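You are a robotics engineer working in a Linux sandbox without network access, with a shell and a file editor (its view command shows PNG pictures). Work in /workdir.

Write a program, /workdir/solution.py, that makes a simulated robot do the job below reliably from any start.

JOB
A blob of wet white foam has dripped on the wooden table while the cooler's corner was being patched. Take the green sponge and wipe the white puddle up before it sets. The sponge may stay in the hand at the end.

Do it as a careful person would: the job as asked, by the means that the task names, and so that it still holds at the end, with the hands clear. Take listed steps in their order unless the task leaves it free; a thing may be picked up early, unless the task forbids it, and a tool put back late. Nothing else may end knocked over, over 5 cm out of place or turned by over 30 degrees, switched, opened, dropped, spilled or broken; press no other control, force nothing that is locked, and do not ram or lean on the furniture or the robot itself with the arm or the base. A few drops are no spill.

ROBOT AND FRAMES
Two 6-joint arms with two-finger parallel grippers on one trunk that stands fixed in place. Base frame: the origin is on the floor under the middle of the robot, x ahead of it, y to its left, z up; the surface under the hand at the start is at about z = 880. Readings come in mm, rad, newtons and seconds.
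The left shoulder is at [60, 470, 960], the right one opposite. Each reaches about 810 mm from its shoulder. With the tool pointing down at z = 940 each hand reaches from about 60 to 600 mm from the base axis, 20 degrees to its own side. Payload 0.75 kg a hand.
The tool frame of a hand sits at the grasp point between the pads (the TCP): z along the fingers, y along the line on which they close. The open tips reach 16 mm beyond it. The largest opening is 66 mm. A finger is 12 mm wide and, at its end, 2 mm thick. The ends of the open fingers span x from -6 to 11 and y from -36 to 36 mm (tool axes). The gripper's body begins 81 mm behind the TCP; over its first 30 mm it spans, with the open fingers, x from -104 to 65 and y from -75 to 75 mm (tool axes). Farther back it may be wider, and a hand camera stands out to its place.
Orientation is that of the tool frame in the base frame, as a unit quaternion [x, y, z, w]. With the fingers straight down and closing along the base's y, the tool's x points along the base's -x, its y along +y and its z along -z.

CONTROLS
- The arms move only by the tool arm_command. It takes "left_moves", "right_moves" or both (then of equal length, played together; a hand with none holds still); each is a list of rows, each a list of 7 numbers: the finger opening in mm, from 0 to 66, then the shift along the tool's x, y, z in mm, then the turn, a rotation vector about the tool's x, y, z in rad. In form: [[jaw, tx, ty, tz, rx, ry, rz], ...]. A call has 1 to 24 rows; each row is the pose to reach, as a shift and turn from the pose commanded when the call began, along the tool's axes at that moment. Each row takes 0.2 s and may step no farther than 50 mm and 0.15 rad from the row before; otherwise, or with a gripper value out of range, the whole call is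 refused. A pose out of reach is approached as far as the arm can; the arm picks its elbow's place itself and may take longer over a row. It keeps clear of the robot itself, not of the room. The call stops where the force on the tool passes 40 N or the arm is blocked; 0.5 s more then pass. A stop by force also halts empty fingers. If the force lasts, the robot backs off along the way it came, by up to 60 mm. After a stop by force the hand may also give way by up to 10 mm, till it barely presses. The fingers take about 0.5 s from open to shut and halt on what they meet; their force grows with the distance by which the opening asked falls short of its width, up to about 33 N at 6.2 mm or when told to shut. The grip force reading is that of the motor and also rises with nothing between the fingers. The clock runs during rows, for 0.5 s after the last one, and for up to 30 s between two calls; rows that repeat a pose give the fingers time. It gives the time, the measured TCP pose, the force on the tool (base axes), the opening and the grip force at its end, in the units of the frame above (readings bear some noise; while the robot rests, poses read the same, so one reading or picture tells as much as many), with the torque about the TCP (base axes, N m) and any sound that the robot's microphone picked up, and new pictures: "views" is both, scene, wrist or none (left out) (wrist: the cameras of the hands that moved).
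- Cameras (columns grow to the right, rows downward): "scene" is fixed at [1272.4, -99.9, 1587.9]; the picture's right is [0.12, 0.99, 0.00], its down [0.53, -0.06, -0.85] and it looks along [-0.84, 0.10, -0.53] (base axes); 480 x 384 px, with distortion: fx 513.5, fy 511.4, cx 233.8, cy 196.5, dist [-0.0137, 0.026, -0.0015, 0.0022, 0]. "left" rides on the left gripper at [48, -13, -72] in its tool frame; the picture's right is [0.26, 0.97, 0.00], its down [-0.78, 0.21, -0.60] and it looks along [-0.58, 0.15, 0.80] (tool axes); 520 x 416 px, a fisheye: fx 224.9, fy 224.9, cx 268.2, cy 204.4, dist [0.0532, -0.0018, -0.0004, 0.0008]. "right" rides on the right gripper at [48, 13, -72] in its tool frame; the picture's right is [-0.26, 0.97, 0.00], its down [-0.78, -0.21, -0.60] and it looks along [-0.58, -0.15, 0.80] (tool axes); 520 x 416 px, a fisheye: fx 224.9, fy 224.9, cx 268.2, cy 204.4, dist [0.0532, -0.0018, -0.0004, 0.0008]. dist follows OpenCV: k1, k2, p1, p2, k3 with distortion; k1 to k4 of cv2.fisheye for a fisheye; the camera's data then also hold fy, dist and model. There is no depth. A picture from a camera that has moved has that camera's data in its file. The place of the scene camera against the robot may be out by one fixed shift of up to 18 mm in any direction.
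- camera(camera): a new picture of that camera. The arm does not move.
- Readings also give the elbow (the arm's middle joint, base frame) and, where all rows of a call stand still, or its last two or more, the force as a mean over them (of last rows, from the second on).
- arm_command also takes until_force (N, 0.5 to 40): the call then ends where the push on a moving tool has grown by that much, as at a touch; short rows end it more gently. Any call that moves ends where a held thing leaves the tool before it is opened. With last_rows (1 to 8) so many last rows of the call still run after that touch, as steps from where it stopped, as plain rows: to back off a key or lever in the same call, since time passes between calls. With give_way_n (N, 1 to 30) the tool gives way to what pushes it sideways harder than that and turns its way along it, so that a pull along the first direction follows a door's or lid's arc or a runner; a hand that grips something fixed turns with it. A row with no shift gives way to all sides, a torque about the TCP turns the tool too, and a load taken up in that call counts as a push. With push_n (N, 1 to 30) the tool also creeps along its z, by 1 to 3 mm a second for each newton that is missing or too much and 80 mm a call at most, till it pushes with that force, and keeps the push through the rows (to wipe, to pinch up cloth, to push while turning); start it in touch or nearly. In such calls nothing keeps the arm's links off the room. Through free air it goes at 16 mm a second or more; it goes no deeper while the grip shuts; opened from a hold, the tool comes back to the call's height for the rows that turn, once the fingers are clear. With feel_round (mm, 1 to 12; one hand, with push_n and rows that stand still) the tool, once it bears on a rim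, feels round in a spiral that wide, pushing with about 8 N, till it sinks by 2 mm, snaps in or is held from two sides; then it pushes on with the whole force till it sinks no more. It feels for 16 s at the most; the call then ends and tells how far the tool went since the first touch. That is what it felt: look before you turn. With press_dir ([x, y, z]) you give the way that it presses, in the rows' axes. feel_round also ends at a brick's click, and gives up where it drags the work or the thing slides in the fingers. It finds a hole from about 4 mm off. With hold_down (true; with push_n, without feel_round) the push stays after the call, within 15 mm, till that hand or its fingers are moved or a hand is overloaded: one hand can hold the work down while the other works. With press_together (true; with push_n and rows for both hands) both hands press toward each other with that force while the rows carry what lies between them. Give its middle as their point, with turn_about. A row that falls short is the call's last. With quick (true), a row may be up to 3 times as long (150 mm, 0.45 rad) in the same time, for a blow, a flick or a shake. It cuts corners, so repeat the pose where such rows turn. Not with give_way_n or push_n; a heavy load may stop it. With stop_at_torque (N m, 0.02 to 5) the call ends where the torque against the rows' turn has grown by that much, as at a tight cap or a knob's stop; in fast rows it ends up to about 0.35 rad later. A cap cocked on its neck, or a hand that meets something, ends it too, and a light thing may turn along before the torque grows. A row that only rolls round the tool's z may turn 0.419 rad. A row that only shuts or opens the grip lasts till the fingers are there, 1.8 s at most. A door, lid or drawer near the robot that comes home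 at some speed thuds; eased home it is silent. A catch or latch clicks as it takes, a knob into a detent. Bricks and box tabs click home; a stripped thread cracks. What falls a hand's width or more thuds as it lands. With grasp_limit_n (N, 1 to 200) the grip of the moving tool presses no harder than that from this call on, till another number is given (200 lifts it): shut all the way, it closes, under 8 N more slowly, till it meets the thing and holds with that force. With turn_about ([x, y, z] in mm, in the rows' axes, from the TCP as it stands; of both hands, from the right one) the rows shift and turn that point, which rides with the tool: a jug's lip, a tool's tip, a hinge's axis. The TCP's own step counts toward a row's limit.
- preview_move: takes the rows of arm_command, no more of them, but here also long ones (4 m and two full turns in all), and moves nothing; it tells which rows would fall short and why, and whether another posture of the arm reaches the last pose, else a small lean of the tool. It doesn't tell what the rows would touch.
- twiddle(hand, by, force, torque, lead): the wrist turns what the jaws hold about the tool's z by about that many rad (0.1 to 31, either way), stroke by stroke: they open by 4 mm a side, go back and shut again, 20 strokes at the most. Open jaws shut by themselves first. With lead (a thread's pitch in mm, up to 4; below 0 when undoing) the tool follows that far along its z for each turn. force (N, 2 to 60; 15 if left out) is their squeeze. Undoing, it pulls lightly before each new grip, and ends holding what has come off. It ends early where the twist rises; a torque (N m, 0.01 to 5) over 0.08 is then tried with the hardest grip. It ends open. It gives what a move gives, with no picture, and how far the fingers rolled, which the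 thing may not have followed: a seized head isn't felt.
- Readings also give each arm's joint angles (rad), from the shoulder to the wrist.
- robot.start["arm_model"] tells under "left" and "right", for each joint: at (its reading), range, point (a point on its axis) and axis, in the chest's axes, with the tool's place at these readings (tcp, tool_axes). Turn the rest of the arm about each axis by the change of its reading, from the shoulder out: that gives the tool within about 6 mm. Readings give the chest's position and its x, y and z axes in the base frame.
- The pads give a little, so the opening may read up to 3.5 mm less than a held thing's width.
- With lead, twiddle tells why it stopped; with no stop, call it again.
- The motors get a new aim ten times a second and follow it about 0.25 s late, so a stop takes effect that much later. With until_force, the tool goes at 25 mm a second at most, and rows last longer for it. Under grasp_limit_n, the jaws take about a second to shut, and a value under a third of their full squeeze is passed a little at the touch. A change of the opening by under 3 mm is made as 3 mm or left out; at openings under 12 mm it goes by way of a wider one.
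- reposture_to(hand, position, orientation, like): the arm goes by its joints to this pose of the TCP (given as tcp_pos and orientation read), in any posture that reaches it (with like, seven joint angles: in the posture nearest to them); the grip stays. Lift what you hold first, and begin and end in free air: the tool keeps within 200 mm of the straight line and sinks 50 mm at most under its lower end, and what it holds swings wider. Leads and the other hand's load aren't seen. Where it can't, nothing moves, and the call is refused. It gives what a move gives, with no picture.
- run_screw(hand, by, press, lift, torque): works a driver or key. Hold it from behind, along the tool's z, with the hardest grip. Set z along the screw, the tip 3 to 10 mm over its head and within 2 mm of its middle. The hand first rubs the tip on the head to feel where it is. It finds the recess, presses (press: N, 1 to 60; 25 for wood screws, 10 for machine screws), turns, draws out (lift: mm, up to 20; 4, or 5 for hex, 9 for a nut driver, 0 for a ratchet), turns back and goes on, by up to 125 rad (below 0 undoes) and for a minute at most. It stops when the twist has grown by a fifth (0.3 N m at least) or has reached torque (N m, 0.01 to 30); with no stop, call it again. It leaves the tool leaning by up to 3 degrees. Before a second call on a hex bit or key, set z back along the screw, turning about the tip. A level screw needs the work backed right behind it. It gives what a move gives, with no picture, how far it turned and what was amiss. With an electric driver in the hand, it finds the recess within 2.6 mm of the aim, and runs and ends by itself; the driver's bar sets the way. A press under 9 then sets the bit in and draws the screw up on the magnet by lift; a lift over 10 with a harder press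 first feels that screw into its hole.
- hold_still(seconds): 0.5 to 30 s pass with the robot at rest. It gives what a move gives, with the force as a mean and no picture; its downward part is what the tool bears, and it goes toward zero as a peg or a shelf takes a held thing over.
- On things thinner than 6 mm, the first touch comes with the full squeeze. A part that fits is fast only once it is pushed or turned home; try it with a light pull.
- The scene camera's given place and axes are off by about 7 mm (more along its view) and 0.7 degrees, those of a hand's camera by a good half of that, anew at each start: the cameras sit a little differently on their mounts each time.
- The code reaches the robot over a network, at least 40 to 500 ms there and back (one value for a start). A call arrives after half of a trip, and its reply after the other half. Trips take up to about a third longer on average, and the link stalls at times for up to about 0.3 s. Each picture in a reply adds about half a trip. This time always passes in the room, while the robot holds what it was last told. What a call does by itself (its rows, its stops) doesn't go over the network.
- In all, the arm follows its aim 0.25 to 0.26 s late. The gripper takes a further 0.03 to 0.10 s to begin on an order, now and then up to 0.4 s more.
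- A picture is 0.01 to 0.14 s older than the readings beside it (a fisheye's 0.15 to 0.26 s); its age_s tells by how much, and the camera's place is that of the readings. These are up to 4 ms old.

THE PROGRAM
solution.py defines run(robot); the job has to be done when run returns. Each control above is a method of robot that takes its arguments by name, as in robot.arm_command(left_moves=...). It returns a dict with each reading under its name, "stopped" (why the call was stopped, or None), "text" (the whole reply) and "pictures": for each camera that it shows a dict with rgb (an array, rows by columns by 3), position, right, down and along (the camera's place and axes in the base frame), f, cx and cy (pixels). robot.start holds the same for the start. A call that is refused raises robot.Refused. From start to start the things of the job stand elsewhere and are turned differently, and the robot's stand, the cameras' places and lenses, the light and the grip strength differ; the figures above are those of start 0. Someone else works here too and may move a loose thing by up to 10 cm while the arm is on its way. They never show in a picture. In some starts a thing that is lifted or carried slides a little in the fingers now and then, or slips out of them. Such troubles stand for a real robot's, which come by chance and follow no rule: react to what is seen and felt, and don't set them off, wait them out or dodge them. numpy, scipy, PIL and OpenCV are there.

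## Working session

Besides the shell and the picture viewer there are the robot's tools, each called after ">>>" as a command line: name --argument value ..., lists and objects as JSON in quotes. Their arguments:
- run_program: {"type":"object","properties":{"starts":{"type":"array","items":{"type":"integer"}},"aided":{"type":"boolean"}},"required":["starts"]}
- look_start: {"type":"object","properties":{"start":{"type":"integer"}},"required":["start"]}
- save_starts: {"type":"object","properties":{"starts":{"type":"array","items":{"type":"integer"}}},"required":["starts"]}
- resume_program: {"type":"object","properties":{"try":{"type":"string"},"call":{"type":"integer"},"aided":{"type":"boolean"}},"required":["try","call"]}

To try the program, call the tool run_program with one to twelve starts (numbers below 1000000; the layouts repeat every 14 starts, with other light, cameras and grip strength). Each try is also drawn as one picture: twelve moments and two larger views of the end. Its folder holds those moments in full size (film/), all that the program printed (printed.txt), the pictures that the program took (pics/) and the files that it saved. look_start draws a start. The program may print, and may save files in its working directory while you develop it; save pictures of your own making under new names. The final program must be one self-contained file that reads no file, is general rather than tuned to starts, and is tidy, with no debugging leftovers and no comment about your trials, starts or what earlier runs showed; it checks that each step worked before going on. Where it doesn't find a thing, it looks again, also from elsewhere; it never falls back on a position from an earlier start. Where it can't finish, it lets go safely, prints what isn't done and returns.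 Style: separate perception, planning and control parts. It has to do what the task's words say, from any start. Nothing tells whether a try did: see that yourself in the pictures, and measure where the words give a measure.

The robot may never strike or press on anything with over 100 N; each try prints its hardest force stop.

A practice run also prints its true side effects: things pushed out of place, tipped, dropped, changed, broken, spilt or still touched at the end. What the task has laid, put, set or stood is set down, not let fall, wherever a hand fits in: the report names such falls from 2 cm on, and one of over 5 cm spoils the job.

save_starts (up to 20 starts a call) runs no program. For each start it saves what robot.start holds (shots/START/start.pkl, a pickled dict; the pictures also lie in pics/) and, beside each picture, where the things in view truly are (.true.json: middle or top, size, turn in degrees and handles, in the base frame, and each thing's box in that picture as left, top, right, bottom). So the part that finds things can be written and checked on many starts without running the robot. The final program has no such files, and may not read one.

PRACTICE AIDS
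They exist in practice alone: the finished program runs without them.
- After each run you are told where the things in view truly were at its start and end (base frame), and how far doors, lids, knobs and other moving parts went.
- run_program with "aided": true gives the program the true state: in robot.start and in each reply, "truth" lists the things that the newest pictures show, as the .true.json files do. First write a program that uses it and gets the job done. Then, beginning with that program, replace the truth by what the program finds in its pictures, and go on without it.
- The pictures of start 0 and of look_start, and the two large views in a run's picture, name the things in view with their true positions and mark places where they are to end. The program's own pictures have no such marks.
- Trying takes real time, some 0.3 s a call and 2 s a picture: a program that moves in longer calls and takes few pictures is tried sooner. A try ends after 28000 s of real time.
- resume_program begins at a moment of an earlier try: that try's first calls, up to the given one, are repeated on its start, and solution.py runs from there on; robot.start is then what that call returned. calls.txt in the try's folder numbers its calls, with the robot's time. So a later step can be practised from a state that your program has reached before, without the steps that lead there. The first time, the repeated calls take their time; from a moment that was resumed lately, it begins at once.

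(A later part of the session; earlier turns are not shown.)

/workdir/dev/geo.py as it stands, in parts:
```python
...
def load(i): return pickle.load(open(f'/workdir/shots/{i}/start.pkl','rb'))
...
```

```bash
cd /workdir; f(){ sed 's/array//g; s/straddle.//; s/ rot \[[^]]*\]//; s/ F \[[^]]*\]//' | cut -c1-170; }; for s in 8 12 13 11; do echo == $s; grep -A400 -m1 approach runs/012_start$s/trace.txt | grep -v make_room | f | (if [ $s = 13 ] || [ $s = 11 ]; then grep -B7 -m2 recover; else head -14; fi); done; echo == 1; grep -A9 -m1 "hand_over" runs/012_start1/trace.txt | f
```

```text
== 8
6 16.6 r pick_up/approach aim [348.4 -91.1 994. ] err [  2.3   3.2 -12.1] jaw 65.9 0.1  T [369.0, -49.0, 896.0] 912.0
     sponge None eyes 2
7 18.5 r pick_up/approach aim [348.4 -91.3 994. ] err [  2.5   2.7 -11.8] jaw 65.9 0.0  T [369.0, -49.0, 896.0] 912.0
     sponge None eyes 2
8 20.5 r pick_up/approach aim [348.4 -91.2 994. ] err [  2.4   2.3 -11.5] jaw 65.9 0.0  T [369.0, -49.0, 896.0] 912.0
     sponge None eyes 2
9 22.4 r pick_up/approach aim [348.4 -91.3 994. ] err [  1.9   1.7 -12. ] jaw 65.9 0.1  T [369.0, -49.0, 896.0] 912.0
     sponge None eyes 2
10 24.4 r pick_up/approach aim [348.4 -91.3 994. ] err [  1.8   1.5 -11.7] jaw 65.9 0.1  T [369.0, -49.0, 896.0] 912.0
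     sponge None eyes 2
11 26.4 r pick_up/approach aim [348.4 -91.3 994. ] err [  1.6   1.3 -11.5] jaw 65.9 0.1  T [369.0, -49.0, 896.0] 912.0
     sponge None eyes 2
12 28.3 r pick_up/approach aim [348.4 -91.2 994. ] err [  1.6   0.8 -11.1] jaw 65.9 0.0  T [369.0, -49.0, 896.0] 912.0
     sponge None eyes 2
== 12
4 12.3 r pick_up/approach aim [ 343.2 -313.8  994. ] err [ 1.7  0.9 -0.8] jaw 66.1 0.1  T [387.0, -265.0, 896.0] 912.0
     sponge (([ 392.8, -268.7,  903.1]), '65.9', ([-2.7, -0.2]), '0.18') eyes 3
5 14.7 r steer aim [ 386.  -281.9  981.2] err [-3.5 -1.5  0.5] jaw 66.1 0.0  T [387.0, -265.0, 896.0] 912.0
     sponge (([ 393.5, -267.3,  902.4]), '66.0', ([-2.5, -0.4]), '0.26') eyes 3
     offset [-5.2  3.4 50.3] twist -0.3
6 16.4 r steer aim [ 391.2 -278.6  962.9] err [0.5 0.4 5.4] jaw 66.1 0.0  T [387.0, -265.0, 896.0] 912.0
     sponge None eyes 3
7 18.1 r pick_up/approach aim [ 359.9 -309.6  994. ] err [ 1.6  1.5 -1.6] jaw 66.1 0.0  T [387.0, -265.0, 896.0] 912.0
     sponge (([ 392.3, -267.8,  902.9]), '66.1', ([-2.6, -0.2]), '0.19') eyes 3
8 19.9 r steer aim [ 385.1 -281.6  981.7] err [-3.6 -1.5  0.9] jaw 66.1 0.0  T [387.0, -265.0, 896.0] 912.0
     sponge (([ 393. , -266.7,  902.4]), '66.0', ([-2.5, -0.4]), '0.24') eyes 3
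     offset [-5.7  3.7 51.2] twist 0.3
9 21.6 r steer aim [ 390.7 -277.9  962.5] err [ 0.6 -0.8  6.2] jaw 66.1 0.1  T [387.0, -265.0, 896.0] 912.0
     sponge (([ 392.9, -267.8,  902.1]), '65.8', ([-2.5, -0.5]), '0.31') eyes 3
== 13
     sponge (([396.1, -67. , 893.2]), '12.7', ([-4.3, -3.9]), '0.93') eyes 3
     offset [-0.3  0.7  8. ] twist -0.7
27 46.6 r steer aim [381.8 -72.7 921.5] err [0.3 2.8 7.8] jaw 66.1 0.1  T [389.0, -55.0, 896.0] 912.0
     sponge (([395.9, -67.1, 893.4]), '12.7', ([-4.2, -3.9]), '0.51') eyes 3
     offset [-0.   0.6  6.9] twist -0.8
28 48.0 r steer aim [382.  -73.3 908.5] err [-0.2  2.4  9.1] jaw 66.1 0.0  T [389.0, -55.0, 896.0] 912.0
     sponge None eyes 3
29 49.7 r recover/rise aim [382.  -73.3 994. ] err [ -1.6  -1.2 -14.6] jaw 66.1 0.1  T [389.0, -57.0, 896.0] 912.0
30 51.0 r pick_up/approach aim [348.4 -92.2 994. ] err [ 0.7  2.1 -7.5] jaw 66.1 0.1  T [389.0, -57.0, 896.0] 912.0
     sponge (([396.6, -72.4, 892.2]), '15.6', ([-4.3, -3.8]), '0.17') eyes 3
31 52.4 r steer aim [381.4 -76.6 976.3] err [-2.6 -1.5  3.1] jaw 66.1 0.1  T [389.0, -57.0, 896.0] 912.0
     sponge (([396.3, -67.3, 892.5]), '15.5', ([-4.4, -4.3]), '0.24') eyes 3
     offset [-5.5 -5.7 58.1] twist 0.2
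32 53.9 r steer aim [385.2 -69.7 950.2] err [-0.9  1.5  7.3] jaw 66.1 0.0  T [389.0, -57.0, 896.0] 912.0
     sponge None eyes 3
33 55.2 r recover/rise aim [385.2 -69.7 994. ] err [ -1.9  -0.4 -15.5] jaw 66.1 0.1  T [389.0, -57.0, 896.0] 912.0
== 11
     sponge (([534.7, -98.8, 898.2]), '94.4', ([-0.2, -2.7]), '0.31') eyes 3
     offset [ 0.6  0.9 17.6] twist -0.6
9 20.0 r steer aim [ 534.5 -111.5  937.9] err [ 1.2 -0.2  0.4] jaw 66.0 0.1  T [534.0, -96.0, 896.0] 912.0
     sponge (([534.6, -98.8, 898.5]), '94.3', ([-0.4, -2.6]), '0.35') eyes 3
     offset [-1.6 -0.2  9.6] twist -0.6
10 21.4 r steer aim [ 534.1 -109.9  922.2] err [ 2.1 -1.4  6.6] jaw 66.0 0.1  T [534.0, -96.0, 896.0] 912.0
     sponge None eyes 3
11 23.1 r recover/rise aim [ 534.1 -109.9  994. ] err [ 0.3 -2.1 -7.5] jaw 66.0 0.1  T [534.0, -96.0, 896.0] 912.0
--
     sponge (([534.4, -98.6, 898. ]), '94.7', ([-0.1, -2.7]), '0.30') eyes 3
     offset [ 1.7  0.  19. ] twist -0.0
16 30.3 r steer aim [ 532.9 -109.9  931. ] err [1.9 1.9 5.7] jaw 66.0 0.2  T [534.0, -96.0, 896.0] 912.0
     sponge (([534. , -98.7, 898.4]), '94.7', ([-0.3, -2.7]), '0.36') eyes 3
     offset [ 1.9 -0.4  8.1] twist 0.0
17 31.7 r steer aim [ 532.7 -111.8  916.9] err [0.6 3.3 4. ] jaw 66.0 0.2  T [533.0, -96.0, 896.0] 912.0
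     sponge None eyes 3
18 33.6 r recover/rise aim [ 532.7 -111.8  994. ] err [ 0.3  1.3 -8.9] jaw 66.0 0.1  T [531.0, -96.0, 896.0] 912.0
== 1
16 31.1 r hand_over aim [430.2 -39.6 962. ] err [-1.4 -0.7  2.5] jaw 33.8 8.3  T [429.0, -31.0, 951.0] 970.0
17 32.4 r hand_over/put_down/press_down aim [430.2 -39.6 918. ] err [0.4 0.6 8.4] jaw 33.8 8.3  T [431.0, -30.0, 914.0] 932.0
18 33.6 r hand_over/put_down/press_down aim [430.2 -39.6 901.6] err [0.4 0.6 9.3] jaw 33.8 8.7  T [431.0, -30.0, 898.0] 916.0
19 34.5 r hand_over/put_down/press_down aim [430.2 -39.6 894.6] err [ 0.9  1.6 12.9] jaw 34.0 9.4  T [431.0, -30.0, 897.0] 913.0
20 37.2 r hand_over/put_down/set_jaw aim [430.2 -39.6 894.6] err [ 0.7  2.  13. ] jaw 66.0 0.1  T [431.0, -29.0, 896.0] 912.0
21 39.8 r hand_over/put_down aim [ 430.2  -39.6 1004. ] err [  0.    0.6 -17.8] jaw 66.0 0.1  T [436.0, -27.0, 947.0] 973.0
     sponge None eyes 3
22 43.2 r pick_up/approach/make_room aim [ 300.1 -432.3 1080. ] err [ 3.   2.3 -0.7] jaw 66.0 0.1  T [302.0, -434.0, 1041.0] 1075.0
23 46.9 l pick_up/approach aim [416.3  22.2 994. ] err [ 3.   3.8 -1.8] jaw 66.0 0.0  T [300.0, -434.0, 1041.0] 1077.0
     sponge None eyes 3
```

```bash
cd /workdir; cat > dev/bad.py <<'EOF'
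import pickle,cv2,numpy as np,sys
ims=[]
for a in sys.argv[1:]:
    run,_,k=a.partition(':')
    L=pickle.load(open(f'/workdir/runs/{run}/log.pkl','rb'))
    T=open(f'/workdir/runs/{run}/trace.txt').read().split('\n')
    bad=[int(T[i-1].split()[0]) for i,l in enumerate(T) if 'sponge None' in l]
    k=int(k) if k else bad[0]
    r=L[k-1]; im=r['pictures'][r['side']]['rgb'][...,::-1].copy()
    cv2.putText(im,f'{run}:{k}',(5,18),0,0.55,(0,255,255),2); ims.append(im)
while len(ims)%3: ims.append(np.zeros_like(ims[0]))
cv2.imwrite('/workdir/pics/m.png',np.vstack([np.hstack(ims[i:i+3]) for i in range(0,len(ims),3)]))
EOF
python3 dev/bad.py 012_start8 012_start12 012_start13 012_start11 012_start14 012_start1
```

```text
(no output)
```

View /workdir/pics/m.png

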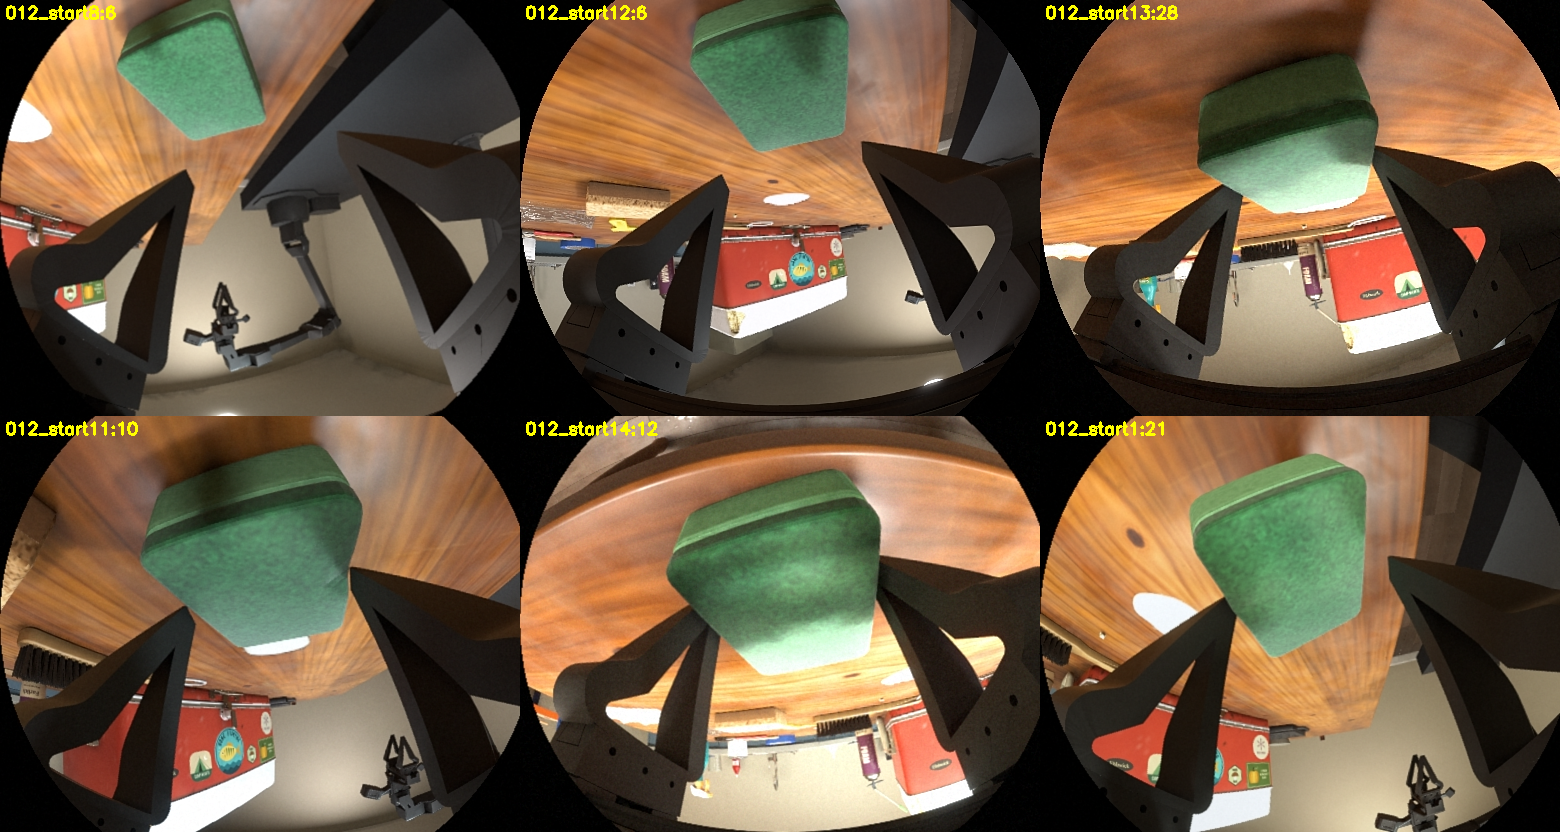

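```bash
cd /workdir; ls; ls dev runs; wc -l dev/main.py; sed -n 1,420p dev/main.py
```

```text
dev
pics
runs
shots
solution.py
start0
dev:
bad.py
base.py
delay.py
e1.py
e2.py
e3.py
e4.py
e5.py
e6.py
f1.py
f2.py
f3.py
f4.py
f5.py
f6.py
f7.py
f8.py
f9.py
fit.py
geo.py
hook.py
main.py
main_dbg.py
mont.py
p1.py
p2.py
sheet.py
summ.py
t1.py
t2.py
t3.py
t4.py
t5.py
t6.py
vis.py

runs:
002_start4
003_start4
004_start4
005_start4
006_start22
006_start4
006_start7
006_start9
007_start2
009_start0
009_start4
010_start1
010_start3
010_start4
010_start5
010_start6
010_start7
011_start9
012_start1
012_start10
012_start11
012_start12
012_start13
012_start14
012_start15
012_start16
012_start2
012_start8
923 dev/main.py
"""Wipe the white foam puddle off the wooden table with the green sponge.

The puddle lies too far out for a hand that points straight down, so the sponge
is taken with a leaning hand. If the arm that can wipe cannot take the sponge as
it lies, the sponge is first set down where it can.

Lengths are in mm and angles in rad, in the base frame unless said otherwise.
"""
from dataclasses import dataclass, replace

import cv2
import numpy as np
from scipy import ndimage
from scipy.optimize import least_squares
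from scipy.spatial.transform import Rotation

UP = np.array([0.0, 0.0, 1.0])
LEVEL = Rotation.identity()
TABLE_Z = 880.0

SPONGE_SIZE = np.array([95.6, 64.6, 29.6])  # the box that bounds its outline
SPONGE_Z = TABLE_Z + 17.0                   # the height of that box's middle
FINGERTIPS = np.array([3.0, 0.0, 16.0])     # the point between them, tool frame
JAW_OPEN, JAW_GRIP = 66.0, 35.0


class Setback(Exception):
    """A step did not work, but may be tried again."""


class Failure(Exception):
    """The job cannot be finished."""


# ------------------------------------------------------------------ geometry

@dataclass
class Pose:
    pos: np.ndarray
    rot: Rotation

    def shifted(self, shift):
        return Pose(self.pos + shift, self.rot)

    def at_height(self, z):
        return self.shifted((z - self.pos[2]) * UP)


def wrap(angle):
    return (angle + np.pi) % (2 * np.pi) - np.pi


def unit(vectors):
    return vectors / (np.linalg.norm(vectors, axis=-1, keepdims=True) + 1e-12)


def flat_distance(a, b):
    return np.linalg.norm((a - b)[..., :2], axis=-1)


def direction(heading):
    return np.stack([np.cos(heading), np.sin(heading), np.zeros_like(heading)], -1)


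def yawed(heading):
    return Rotation.from_rotvec(heading * UP)


def tool_rotation(heading, lean):
    """Fingers leaning from straight down toward the heading, closing across it."""
    return Rotation.from_euler("ZY", [heading, np.pi - lean])


def tilt_rotation(tilt):
    return Rotation.from_rotvec([tilt[0], tilt[1], 0.0])


# ---------------------------------------------------------------- perception

CELL = 2.0
TABLE = np.stack(np.meshgrid(np.arange(140, 800, CELL), np.arange(-600, 600, CELL),
                             [TABLE_Z], indexing="ij"), -1)[:, :, 0]


@dataclass
class View:
    """A picture together with the camera that took it."""
    rgb: np.ndarray
    eye: np.ndarray
    axes: np.ndarray
    focal: np.ndarray
    centre: np.ndarray
    dist: np.ndarray
    fisheye: bool
    hidden: np.ndarray  # the pixels that show the hand itself

    @classmethod
    def of(cls, picture):
        axes = np.column_stack([picture[key] for key in ("right", "down", "along")])
        rgb = np.asarray(picture["rgb"], np.uint8)
        return cls(rgb, np.array(picture["position"], float), Rotation.from_matrix(axes).as_matrix(),
                   np.array([picture["f"], picture["fy"]]), np.array([picture["cx"], picture["cy"]]),
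                   np.array(picture["dist"], float), picture["model"] == "fisheye",
                   np.zeros(rgb.shape[:2]))

    def placed(self, pose):
        """The view, given in the frame of a pose, in the frame around it."""
        return replace(self, eye=pose.pos + pose.rot.apply(self.eye),
                       axes=pose.rot.as_matrix() @ self.axes)

    def _distort(self, flat):
        k = self.dist
        r2 = (flat ** 2).sum(-1, keepdims=True)
        if self.fisheye:
            return flat * (1 + r2 * (k[0] + r2 * (k[1] + r2 * (k[2] + r2 * k[3]))))
        tangential = k[[3, 2]]
        radial = 1 + r2 * (k[0] + r2 * (k[1] + r2 * k[4]))
        return flat * (radial + 2 * (flat @ tangential)[..., None]) + r2 * tangential

    def project(self, points):
        local = (points - self.eye) @ self.axes
        side, depth = local[..., :2], local[..., 2:]
        if self.fisheye:
            flat = unit(side) * np.arctan2(np.linalg.norm(side, axis=-1, keepdims=True), depth)
        else:
            flat = side / np.maximum(depth, 1.0)
        return self._distort(flat) * self.focal + self.centre

    def rays(self, pixels):
        seen = (pixels - self.centre) / self.focal
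        flat = seen
        for _ in range(15):
            flat = flat + seen - self._distort(flat)
        radius = np.linalg.norm(flat, axis=-1, keepdims=True)
        angle = radius if self.fisheye else np.arctan(radius)
        return np.concatenate([unit(flat) * np.sin(angle), np.cos(angle)], -1) @ self.axes.T

    def table_colours(self):
        """Hue, saturation and value at each cell of TABLE; black out of view."""
        pixels = self.project(TABLE).clip(-10, 1e4).astype(np.float32)
        top = cv2.remap(cv2.GaussianBlur(self.rgb, (0, 0), 0.7), pixels, None, cv2.INTER_LINEAR)
        return np.moveaxis(cv2.cvtColor(top, cv2.COLOR_RGB2HSV).astype(float), -1, 0)


def on_plane(eye, ray, z):
    return eye + ray * (z - eye[2]) / min(ray[2], -1e-3)


def sample(image, pixels):
    return ndimage.map_coordinates(image, [pixels[..., 1], pixels[..., 0]], order=1)


def grown(mask, by):
    """A mask over TABLE, widened by so many mm."""
    return cv2.distanceTransform((~mask).astype(np.uint8), cv2.DIST_L2, 5) * CELL <= by


def is_wood(hue, saturation, value):
    return (hue >= 3) & (hue <= 24) & (saturation > 85) & (value > 60)


def is_green(rgb):
    red, green, blue = np.moveaxis(cv2.GaussianBlur(rgb.astype(np.float32), (0, 0), 0.8), -1, 0)
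    return ndimage.binary_opening((green - np.maximum(red, blue)) / (green + 12) > 0.06,
                                  np.ones((3, 3)))


# The outline of an open finger's end as the hand's camera sees it, tool frame.
FINGER = np.array([[13.7, 43.5, -9], [8.4, 33.5, 16], [8.4, 33, 16], [-1.8, 33, 16], [-6.4, 33, -9]])


def finger_edges():
    """Points on the outline of both fingers' ends, and the way it runs there."""
    points, ways = [], []
    for sign in (-1, 1):
        corners = FINGER * [1, sign, 1]
        for index, shares in ((0, np.linspace(0.06, 0.94, 10)), (2, np.linspace(0.15, 0.85, 6)),
                              (3, np.linspace(0.06, 0.94, 10))):
            edge = corners[index + 1] - corners[index]
            points += [corners[index] + share * edge for share in shares]
            ways += [-sign * unit(edge)] * len(shares)
    return np.array(points), np.array(ways)


def finger_mask(view):
    """The pixels of the open fingers, in a view given in the tool frame."""
    back = np.linspace(0, 3.6, 12)[:, None]
    outline = np.r_[FINGER[1] + back[::-1] * (FINGER[0] - FINGER[1]),
                    FINGER[3] + back * (FINGER[4] - FINGER[3])]
    polygons = [view.project(outline * [1, sign, 1]).round().astype(np.int32) for sign in (-1, 1)]
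    return cv2.dilate(cv2.fillPoly(np.zeros(view.rgb.shape[:2]), polygons, 1.0), np.ones((7, 7)))


def locate_eye(view):
    """Where a hand's camera truly sits, told by the open fingers; tool frame."""
    light = cv2.GaussianBlur(view.rgb[..., :2].max(-1).astype(np.float32), (0, 0), 0.7)
    points, ways = finger_edges()
    along = unit(view.project(points + ways) - view.project(points))
    outward = along[:, ::-1] * [1, -1]

    span = np.arange(-14.0, 14.1)
    shifts = np.stack(np.meshgrid(span, span, span[::2]), -1).reshape(-1, 3)
    pixels, log = view.project(points - shifts[:, None]), np.log(light + 25)
    contrast = sample(log, pixels + 2.5 * outward) - sample(log, pixels - 2.5 * outward)
    shift = shifts[contrast.clip(-0.3, 0.8).mean(1).argmax()]

    steps = np.arange(-4, 4.01, 0.25)
    for _ in range(2):
        pixels = view.project(points - shift)
        profiles = sample(light, pixels[:, None] + outward[:, None] * steps[:, None])
        dark, bright = profiles[:, :4].mean(1), profiles[:, -4:].mean(1)
        finger = ((bright[:, None] - profiles) / (bright - dark + 1e-6)[:, None]).clip(0, 1)
        edges = pixels + outward * (0.25 * finger.sum(1) - 4.125)[:, None]
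        clear = bright > 1.5 * dark + 10
        shift = least_squares(
            lambda s: np.r_[((view.project(points - s) - edges) * outward).sum(1)[clear], 0.05 * s],
            shift, loss="soft_l1", f_scale=0.4).x
    return view.eye + shift if clear.mean() >= 0.9 else None


@dataclass
class Sponge:
    centre: np.ndarray
    yaw: float          # of its long axis
    tilt: np.ndarray    # how far the camera that saw it leans from its readings
    misfit: float = 0.0  # pixels between the outline seen and that of the box


def sponge_hull():
    """Points that span the sponge, a box with rounded corners, about its middle."""
    radius, bevel = 8.1, 0.7
    half = SPONGE_SIZE / 2
    points = []
    for quarter, signs in enumerate(((1, 1), (-1, 1), (-1, -1), (1, -1))):
        corner = np.append((half[:2] - radius) * signs, 0.0)
        arc = direction((quarter + np.linspace(0, 1, 5)) * np.pi / 2)
        for z in (-1, 1):
            points += [corner + radius * arc + z * (half[2] - bevel) * UP,
                       corner + (radius - bevel) * arc + z * half[2] * UP]
    return np.concatenate(points)


SPONGE_HULL = sponge_hull()


def outline_rays(view, blob):
    """Rays through the edge of a green blob, save where a finger or the picture's rim cuts it."""
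    contours = cv2.findContours(blob.astype(np.uint8), cv2.RETR_EXTERNAL, cv2.CHAIN_APPROX_NONE)[0]
    edge = ndimage.gaussian_filter1d(max(contours, key=len)[:, 0].astype(float), 1.5, 0, mode="wrap")
    outward = unit(ndimage.gaussian_filter1d(edge, 3, 0, order=1, mode="wrap"))[:, ::-1] * [-1, 1]
    outward *= np.sign(((edge - edge.mean(0)) * outward).sum())

    pixels = edge[:, None] + outward[:, None] * np.arange(-4, 4.01, 0.25)[:, None]
    red, green = (sample(view.rgb[..., c].astype(float), pixels) for c in (0, 1))
    profiles = ndimage.gaussian_filter1d(green - red, 1.5, 0, mode="wrap")
    inner, outer = profiles[:, 2:7].mean(1)[:, None], profiles[:, -5:].mean(1)[:, None]
    inside = ((profiles - outer) / (inner - outer + 1e-6)).clip(0, 1)[:, 6:-3]
    edge = edge + outward * (0.25 * inside.sum(1) - 2.625)[:, None]

    free = (red[:, -5:].mean(1) > 18) & (sample(view.hidden, pixels).max(1) == 0)
    return view.rays(edge[free][::2])


def outline_gaps(eye, rays, hull):
    """How far each ray passes outside the outline of a convex body, in rad."""
    axis = unit(rays.mean(0))
    across = unit(np.cross(axis, [0.3, 0.5, 0.8]))
    frame = np.column_stack([across, np.cross(axis, across), axis])
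    seen, body = ((v @ frame)[:, :2] / (v @ axis)[:, None] for v in (rays, hull - eye))
    corners = body[cv2.convexHull(1000 * body.astype(np.float32), returnPoints=False)[:, 0]]
    normals = unit(np.roll(corners, -1, 0) - corners)[:, ::-1] * [1, -1]
    return (seen @ normals.T - (corners * normals).sum(1)).max(1)


def fit_sponge(view, pivot, rays, guess):
    """Fit the box to an outline. A hand's camera may lean about the pivot, its TCP."""
    slack = np.array([0.03, 0.03, 10.0] if view.fisheye else [1e-4, 1e-4, 0.1])

    def residuals(x):
        lean = tilt_rotation(x[:2]).as_matrix()
        hull = SPONGE_HULL @ yawed(x[5]).as_matrix().T + x[2:5]
        gaps = outline_gaps(pivot + lean @ (view.eye - pivot), rays @ lean.T, hull)
        return np.r_[view.focal[0] * gaps, np.r_[x[:2] - guess.tilt, x[4] - SPONGE_Z] / slack]

    fit = least_squares(residuals, np.r_[guess.tilt, guess.centre, guess.yaw], max_nfev=40,
                        x_scale=[0.01, 0.01, 1, 1, 1, 0.01], loss="soft_l1", f_scale=0.5)
    return Sponge(fit.x[2:5], fit.x[5], fit.x[:2], np.sqrt(np.mean(fit.fun[:-3] ** 2)))


def find_sponge(view, pivot, guess=None):
    """The sponge lying flat on the table, or None."""
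    labels, _ = ndimage.label(is_green(view.rgb))
    areas = np.bincount(labels.ravel())[1:]
    for index in np.argsort(-areas)[:4]:
        blob = labels == index + 1
        ray = view.rays(np.array(ndimage.center_of_mass(blob))[::-1])
        centre = on_plane(view.eye, ray, SPONGE_Z)
        face = areas[index] * (np.linalg.norm(centre - view.eye) / view.focal[0]) ** 2
        if not (1200 < face < 14000 and 120 < centre[0] < 800 and abs(centre[1]) < 650):
            continue
        rays = outline_rays(view, blob)
        if len(rays) < 15:
            continue
        guesses = [guess] if guess else [Sponge(centre, yaw, np.zeros(2))
                                         for yaw in np.arange(4) * np.pi / 4]
        sponge = min((fit_sponge(view, pivot, rays, g) for g in guesses), key=lambda s: s.misfit)
        if (sponge.misfit < 1.2 and np.linalg.norm(sponge.tilt) < 0.16
                and abs(sponge.centre[2] - SPONGE_Z) < 28):
            return sponge
    return None


@dataclass
class Puddle:
    centre: np.ndarray
    radius: float
    contrast: float     # how clearly its rim stands out from the wood


def find_puddle(view):
    """The clearest rounded white blob with a sharp rim and wood all round, or None."""
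    hue, saturation, value = view.table_colours()
    wood = is_wood(hue, saturation, value)
    paleness = np.where(value > 100, 255 - saturation, 0)
    rim_contrast = ndimage.grey_dilation(paleness, 7) - ndimage.grey_erosion(paleness, 7)
    found = []
    for limit in (25, 40, 55, 70):
        labels, _ = ndimage.label(ndimage.binary_opening(paleness > 255 - limit, iterations=2))
        areas = np.bincount(labels.ravel()) * CELL ** 2
        for label in np.flatnonzero((areas > 2000) & (areas < 9500)):
            blob = labels == label
            cells = TABLE[blob]
            narrow, wide = 2 * np.sqrt(np.linalg.eigvalsh(np.cov(cells[:, :2].T)))
            box = np.add(cv2.minAreaRect(cells[:, :2].astype(np.float32))[1], CELL)
            if wide > 1.6 * narrow or not 0.92 * np.pi * narrow * wide < areas[label] < 0.86 * box.prod():
                continue
            around = grown(blob, 22) & ~grown(blob, 10)
            rim = grown(blob, CELL) & ~blob
            contrast = np.percentile(rim_contrast[rim], 25)
            if (wood[around].mean() > 0.65 and (value[around] > 60).mean() > 0.9 and contrast > 50
                    and value[blob].mean() > 0.95 * np.median(value[around])):
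                found.append(Puddle(cells.mean(0), wide, contrast))
    return max(found, key=lambda puddle: puddle.contrast, default=None)


def intersect_sightings(sightings):
    """A spot on the table and the hand's tilt, from (TCP, eye, spot as seen) at two ranges."""
    def residuals(x):
        lean = tilt_rotation(x[2:])
        errors = [lean.apply(unit(spot - eye)) - unit([*x[:2], TABLE_Z] - tcp - lean.apply(eye - tcp))
                  for tcp, eye, spot in sightings]
        return np.r_[np.ravel(errors) / 0.008, x[2:] / 0.06]

    x = least_squares(residuals, np.r_[sightings[-1][2][:2], 0, 0], x_scale=[1, 1, 0.01, 0.01]).x
    return np.r_[x[:2], TABLE_Z], x[2:]


def table_clearance(views):
    """For each cell of TABLE, how far the bare wood reaches round it; the sponge aside."""
    bare = np.zeros(TABLE.shape[:2], bool)
    for view in views:
        hue, saturation, value = view.table_colours()
        green = (hue > 40) & (hue < 85) & (saturation > 50) & (value > 25)
        bare |= green | (is_wood(hue, saturation, value) & (saturation > 115) & (value > 90))
    bare = ~grown(~grown(bare, 12), 12)
    return ndimage.distance_transform_edt(np.pad(bare, 1))[1:-1, 1:-1] * CELL


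def find_leftovers(views, puddle):
    """The cells near the puddle that no view shows as clean wood.

    Foam is pale from every side, while a gleam on the table moves with the camera.
    """
    near = flat_distance(TABLE, puddle.centre) < puddle.radius + 30
    pale, clean = np.zeros_like(near), np.zeros_like(near)
    for view in views:
        hue, saturation, value = view.table_colours()
        wood = is_wood(hue, saturation, value)
        usual = np.median(saturation[wood]) if wood.any() else 150
        foam = (saturation < 0.62 * usual) & (value > 110) & ~((hue > 35) & (hue < 90) & (saturation > 35))
        pale |= foam
        clean |= wood & ~grown(foam, 8)
    unseen = ~(clean | grown(pale, 8)) & (flat_distance(TABLE, puddle.centre) < puddle.radius)
    return TABLE[(pale & ~clean & near) | ndimage.binary_opening(unseen, iterations=4)]


# ------------------------------------------------------------------ planning

WIPING_LEANS = np.radians([30, 35, 40])
STEEPEST_LEAN = np.radians(45)
PORTER_LEANS = np.radians([20, 30, 10, 40])
GOOD_MARGIN, LEAST_MARGIN = 28.0, 12.0
GRIP_Z = TABLE_Z + 24.0     # the TCP's height while the held sponge rests on the table
CARRY_HEIGHT, HOVER_HEIGHT = 58.0, 90.0
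LANE, STROKE = 18.0, 54.0
SIDESTEPS = (0.0, 0.0, 0.7, -0.7, 1.3, -1.3)    # of the aim, each time a finger catches


class Arm:
    """The reach of one arm."""

    def __init__(self, start, side):
        model = start["arm_model"][side]
        shoulder, elbow, wrist = np.array(model["point"])[[1, 3, 5]]
        self.side = side
        self.shoulder = start["chest position"] + shoulder @ np.array(start["chest axes"])
        self.upper_arm = np.linalg.norm(elbow - shoulder)
        self.forearm = np.linalg.norm(wrist - elbow)
        self.hand = np.linalg.norm(model["tcp"] - wrist)

    def bearing(self, points):
        offset = points - self.shoulder
        return np.arctan2(offset[..., 1], offset[..., 0])

    def margin(self, tcp, heading, lean):
        """About how many mm a pose lies within the arm's easy reach."""
        fingers = direction(heading) * np.sin(lean) - UP * np.cos(lean)
        wrist = tcp - self.hand * fingers
        span = np.linalg.norm(wrist - self.shoulder, axis=-1)
        cosine = (self.forearm ** 2 + span ** 2 - self.upper_arm ** 2) / (2 * self.forearm * span)
```

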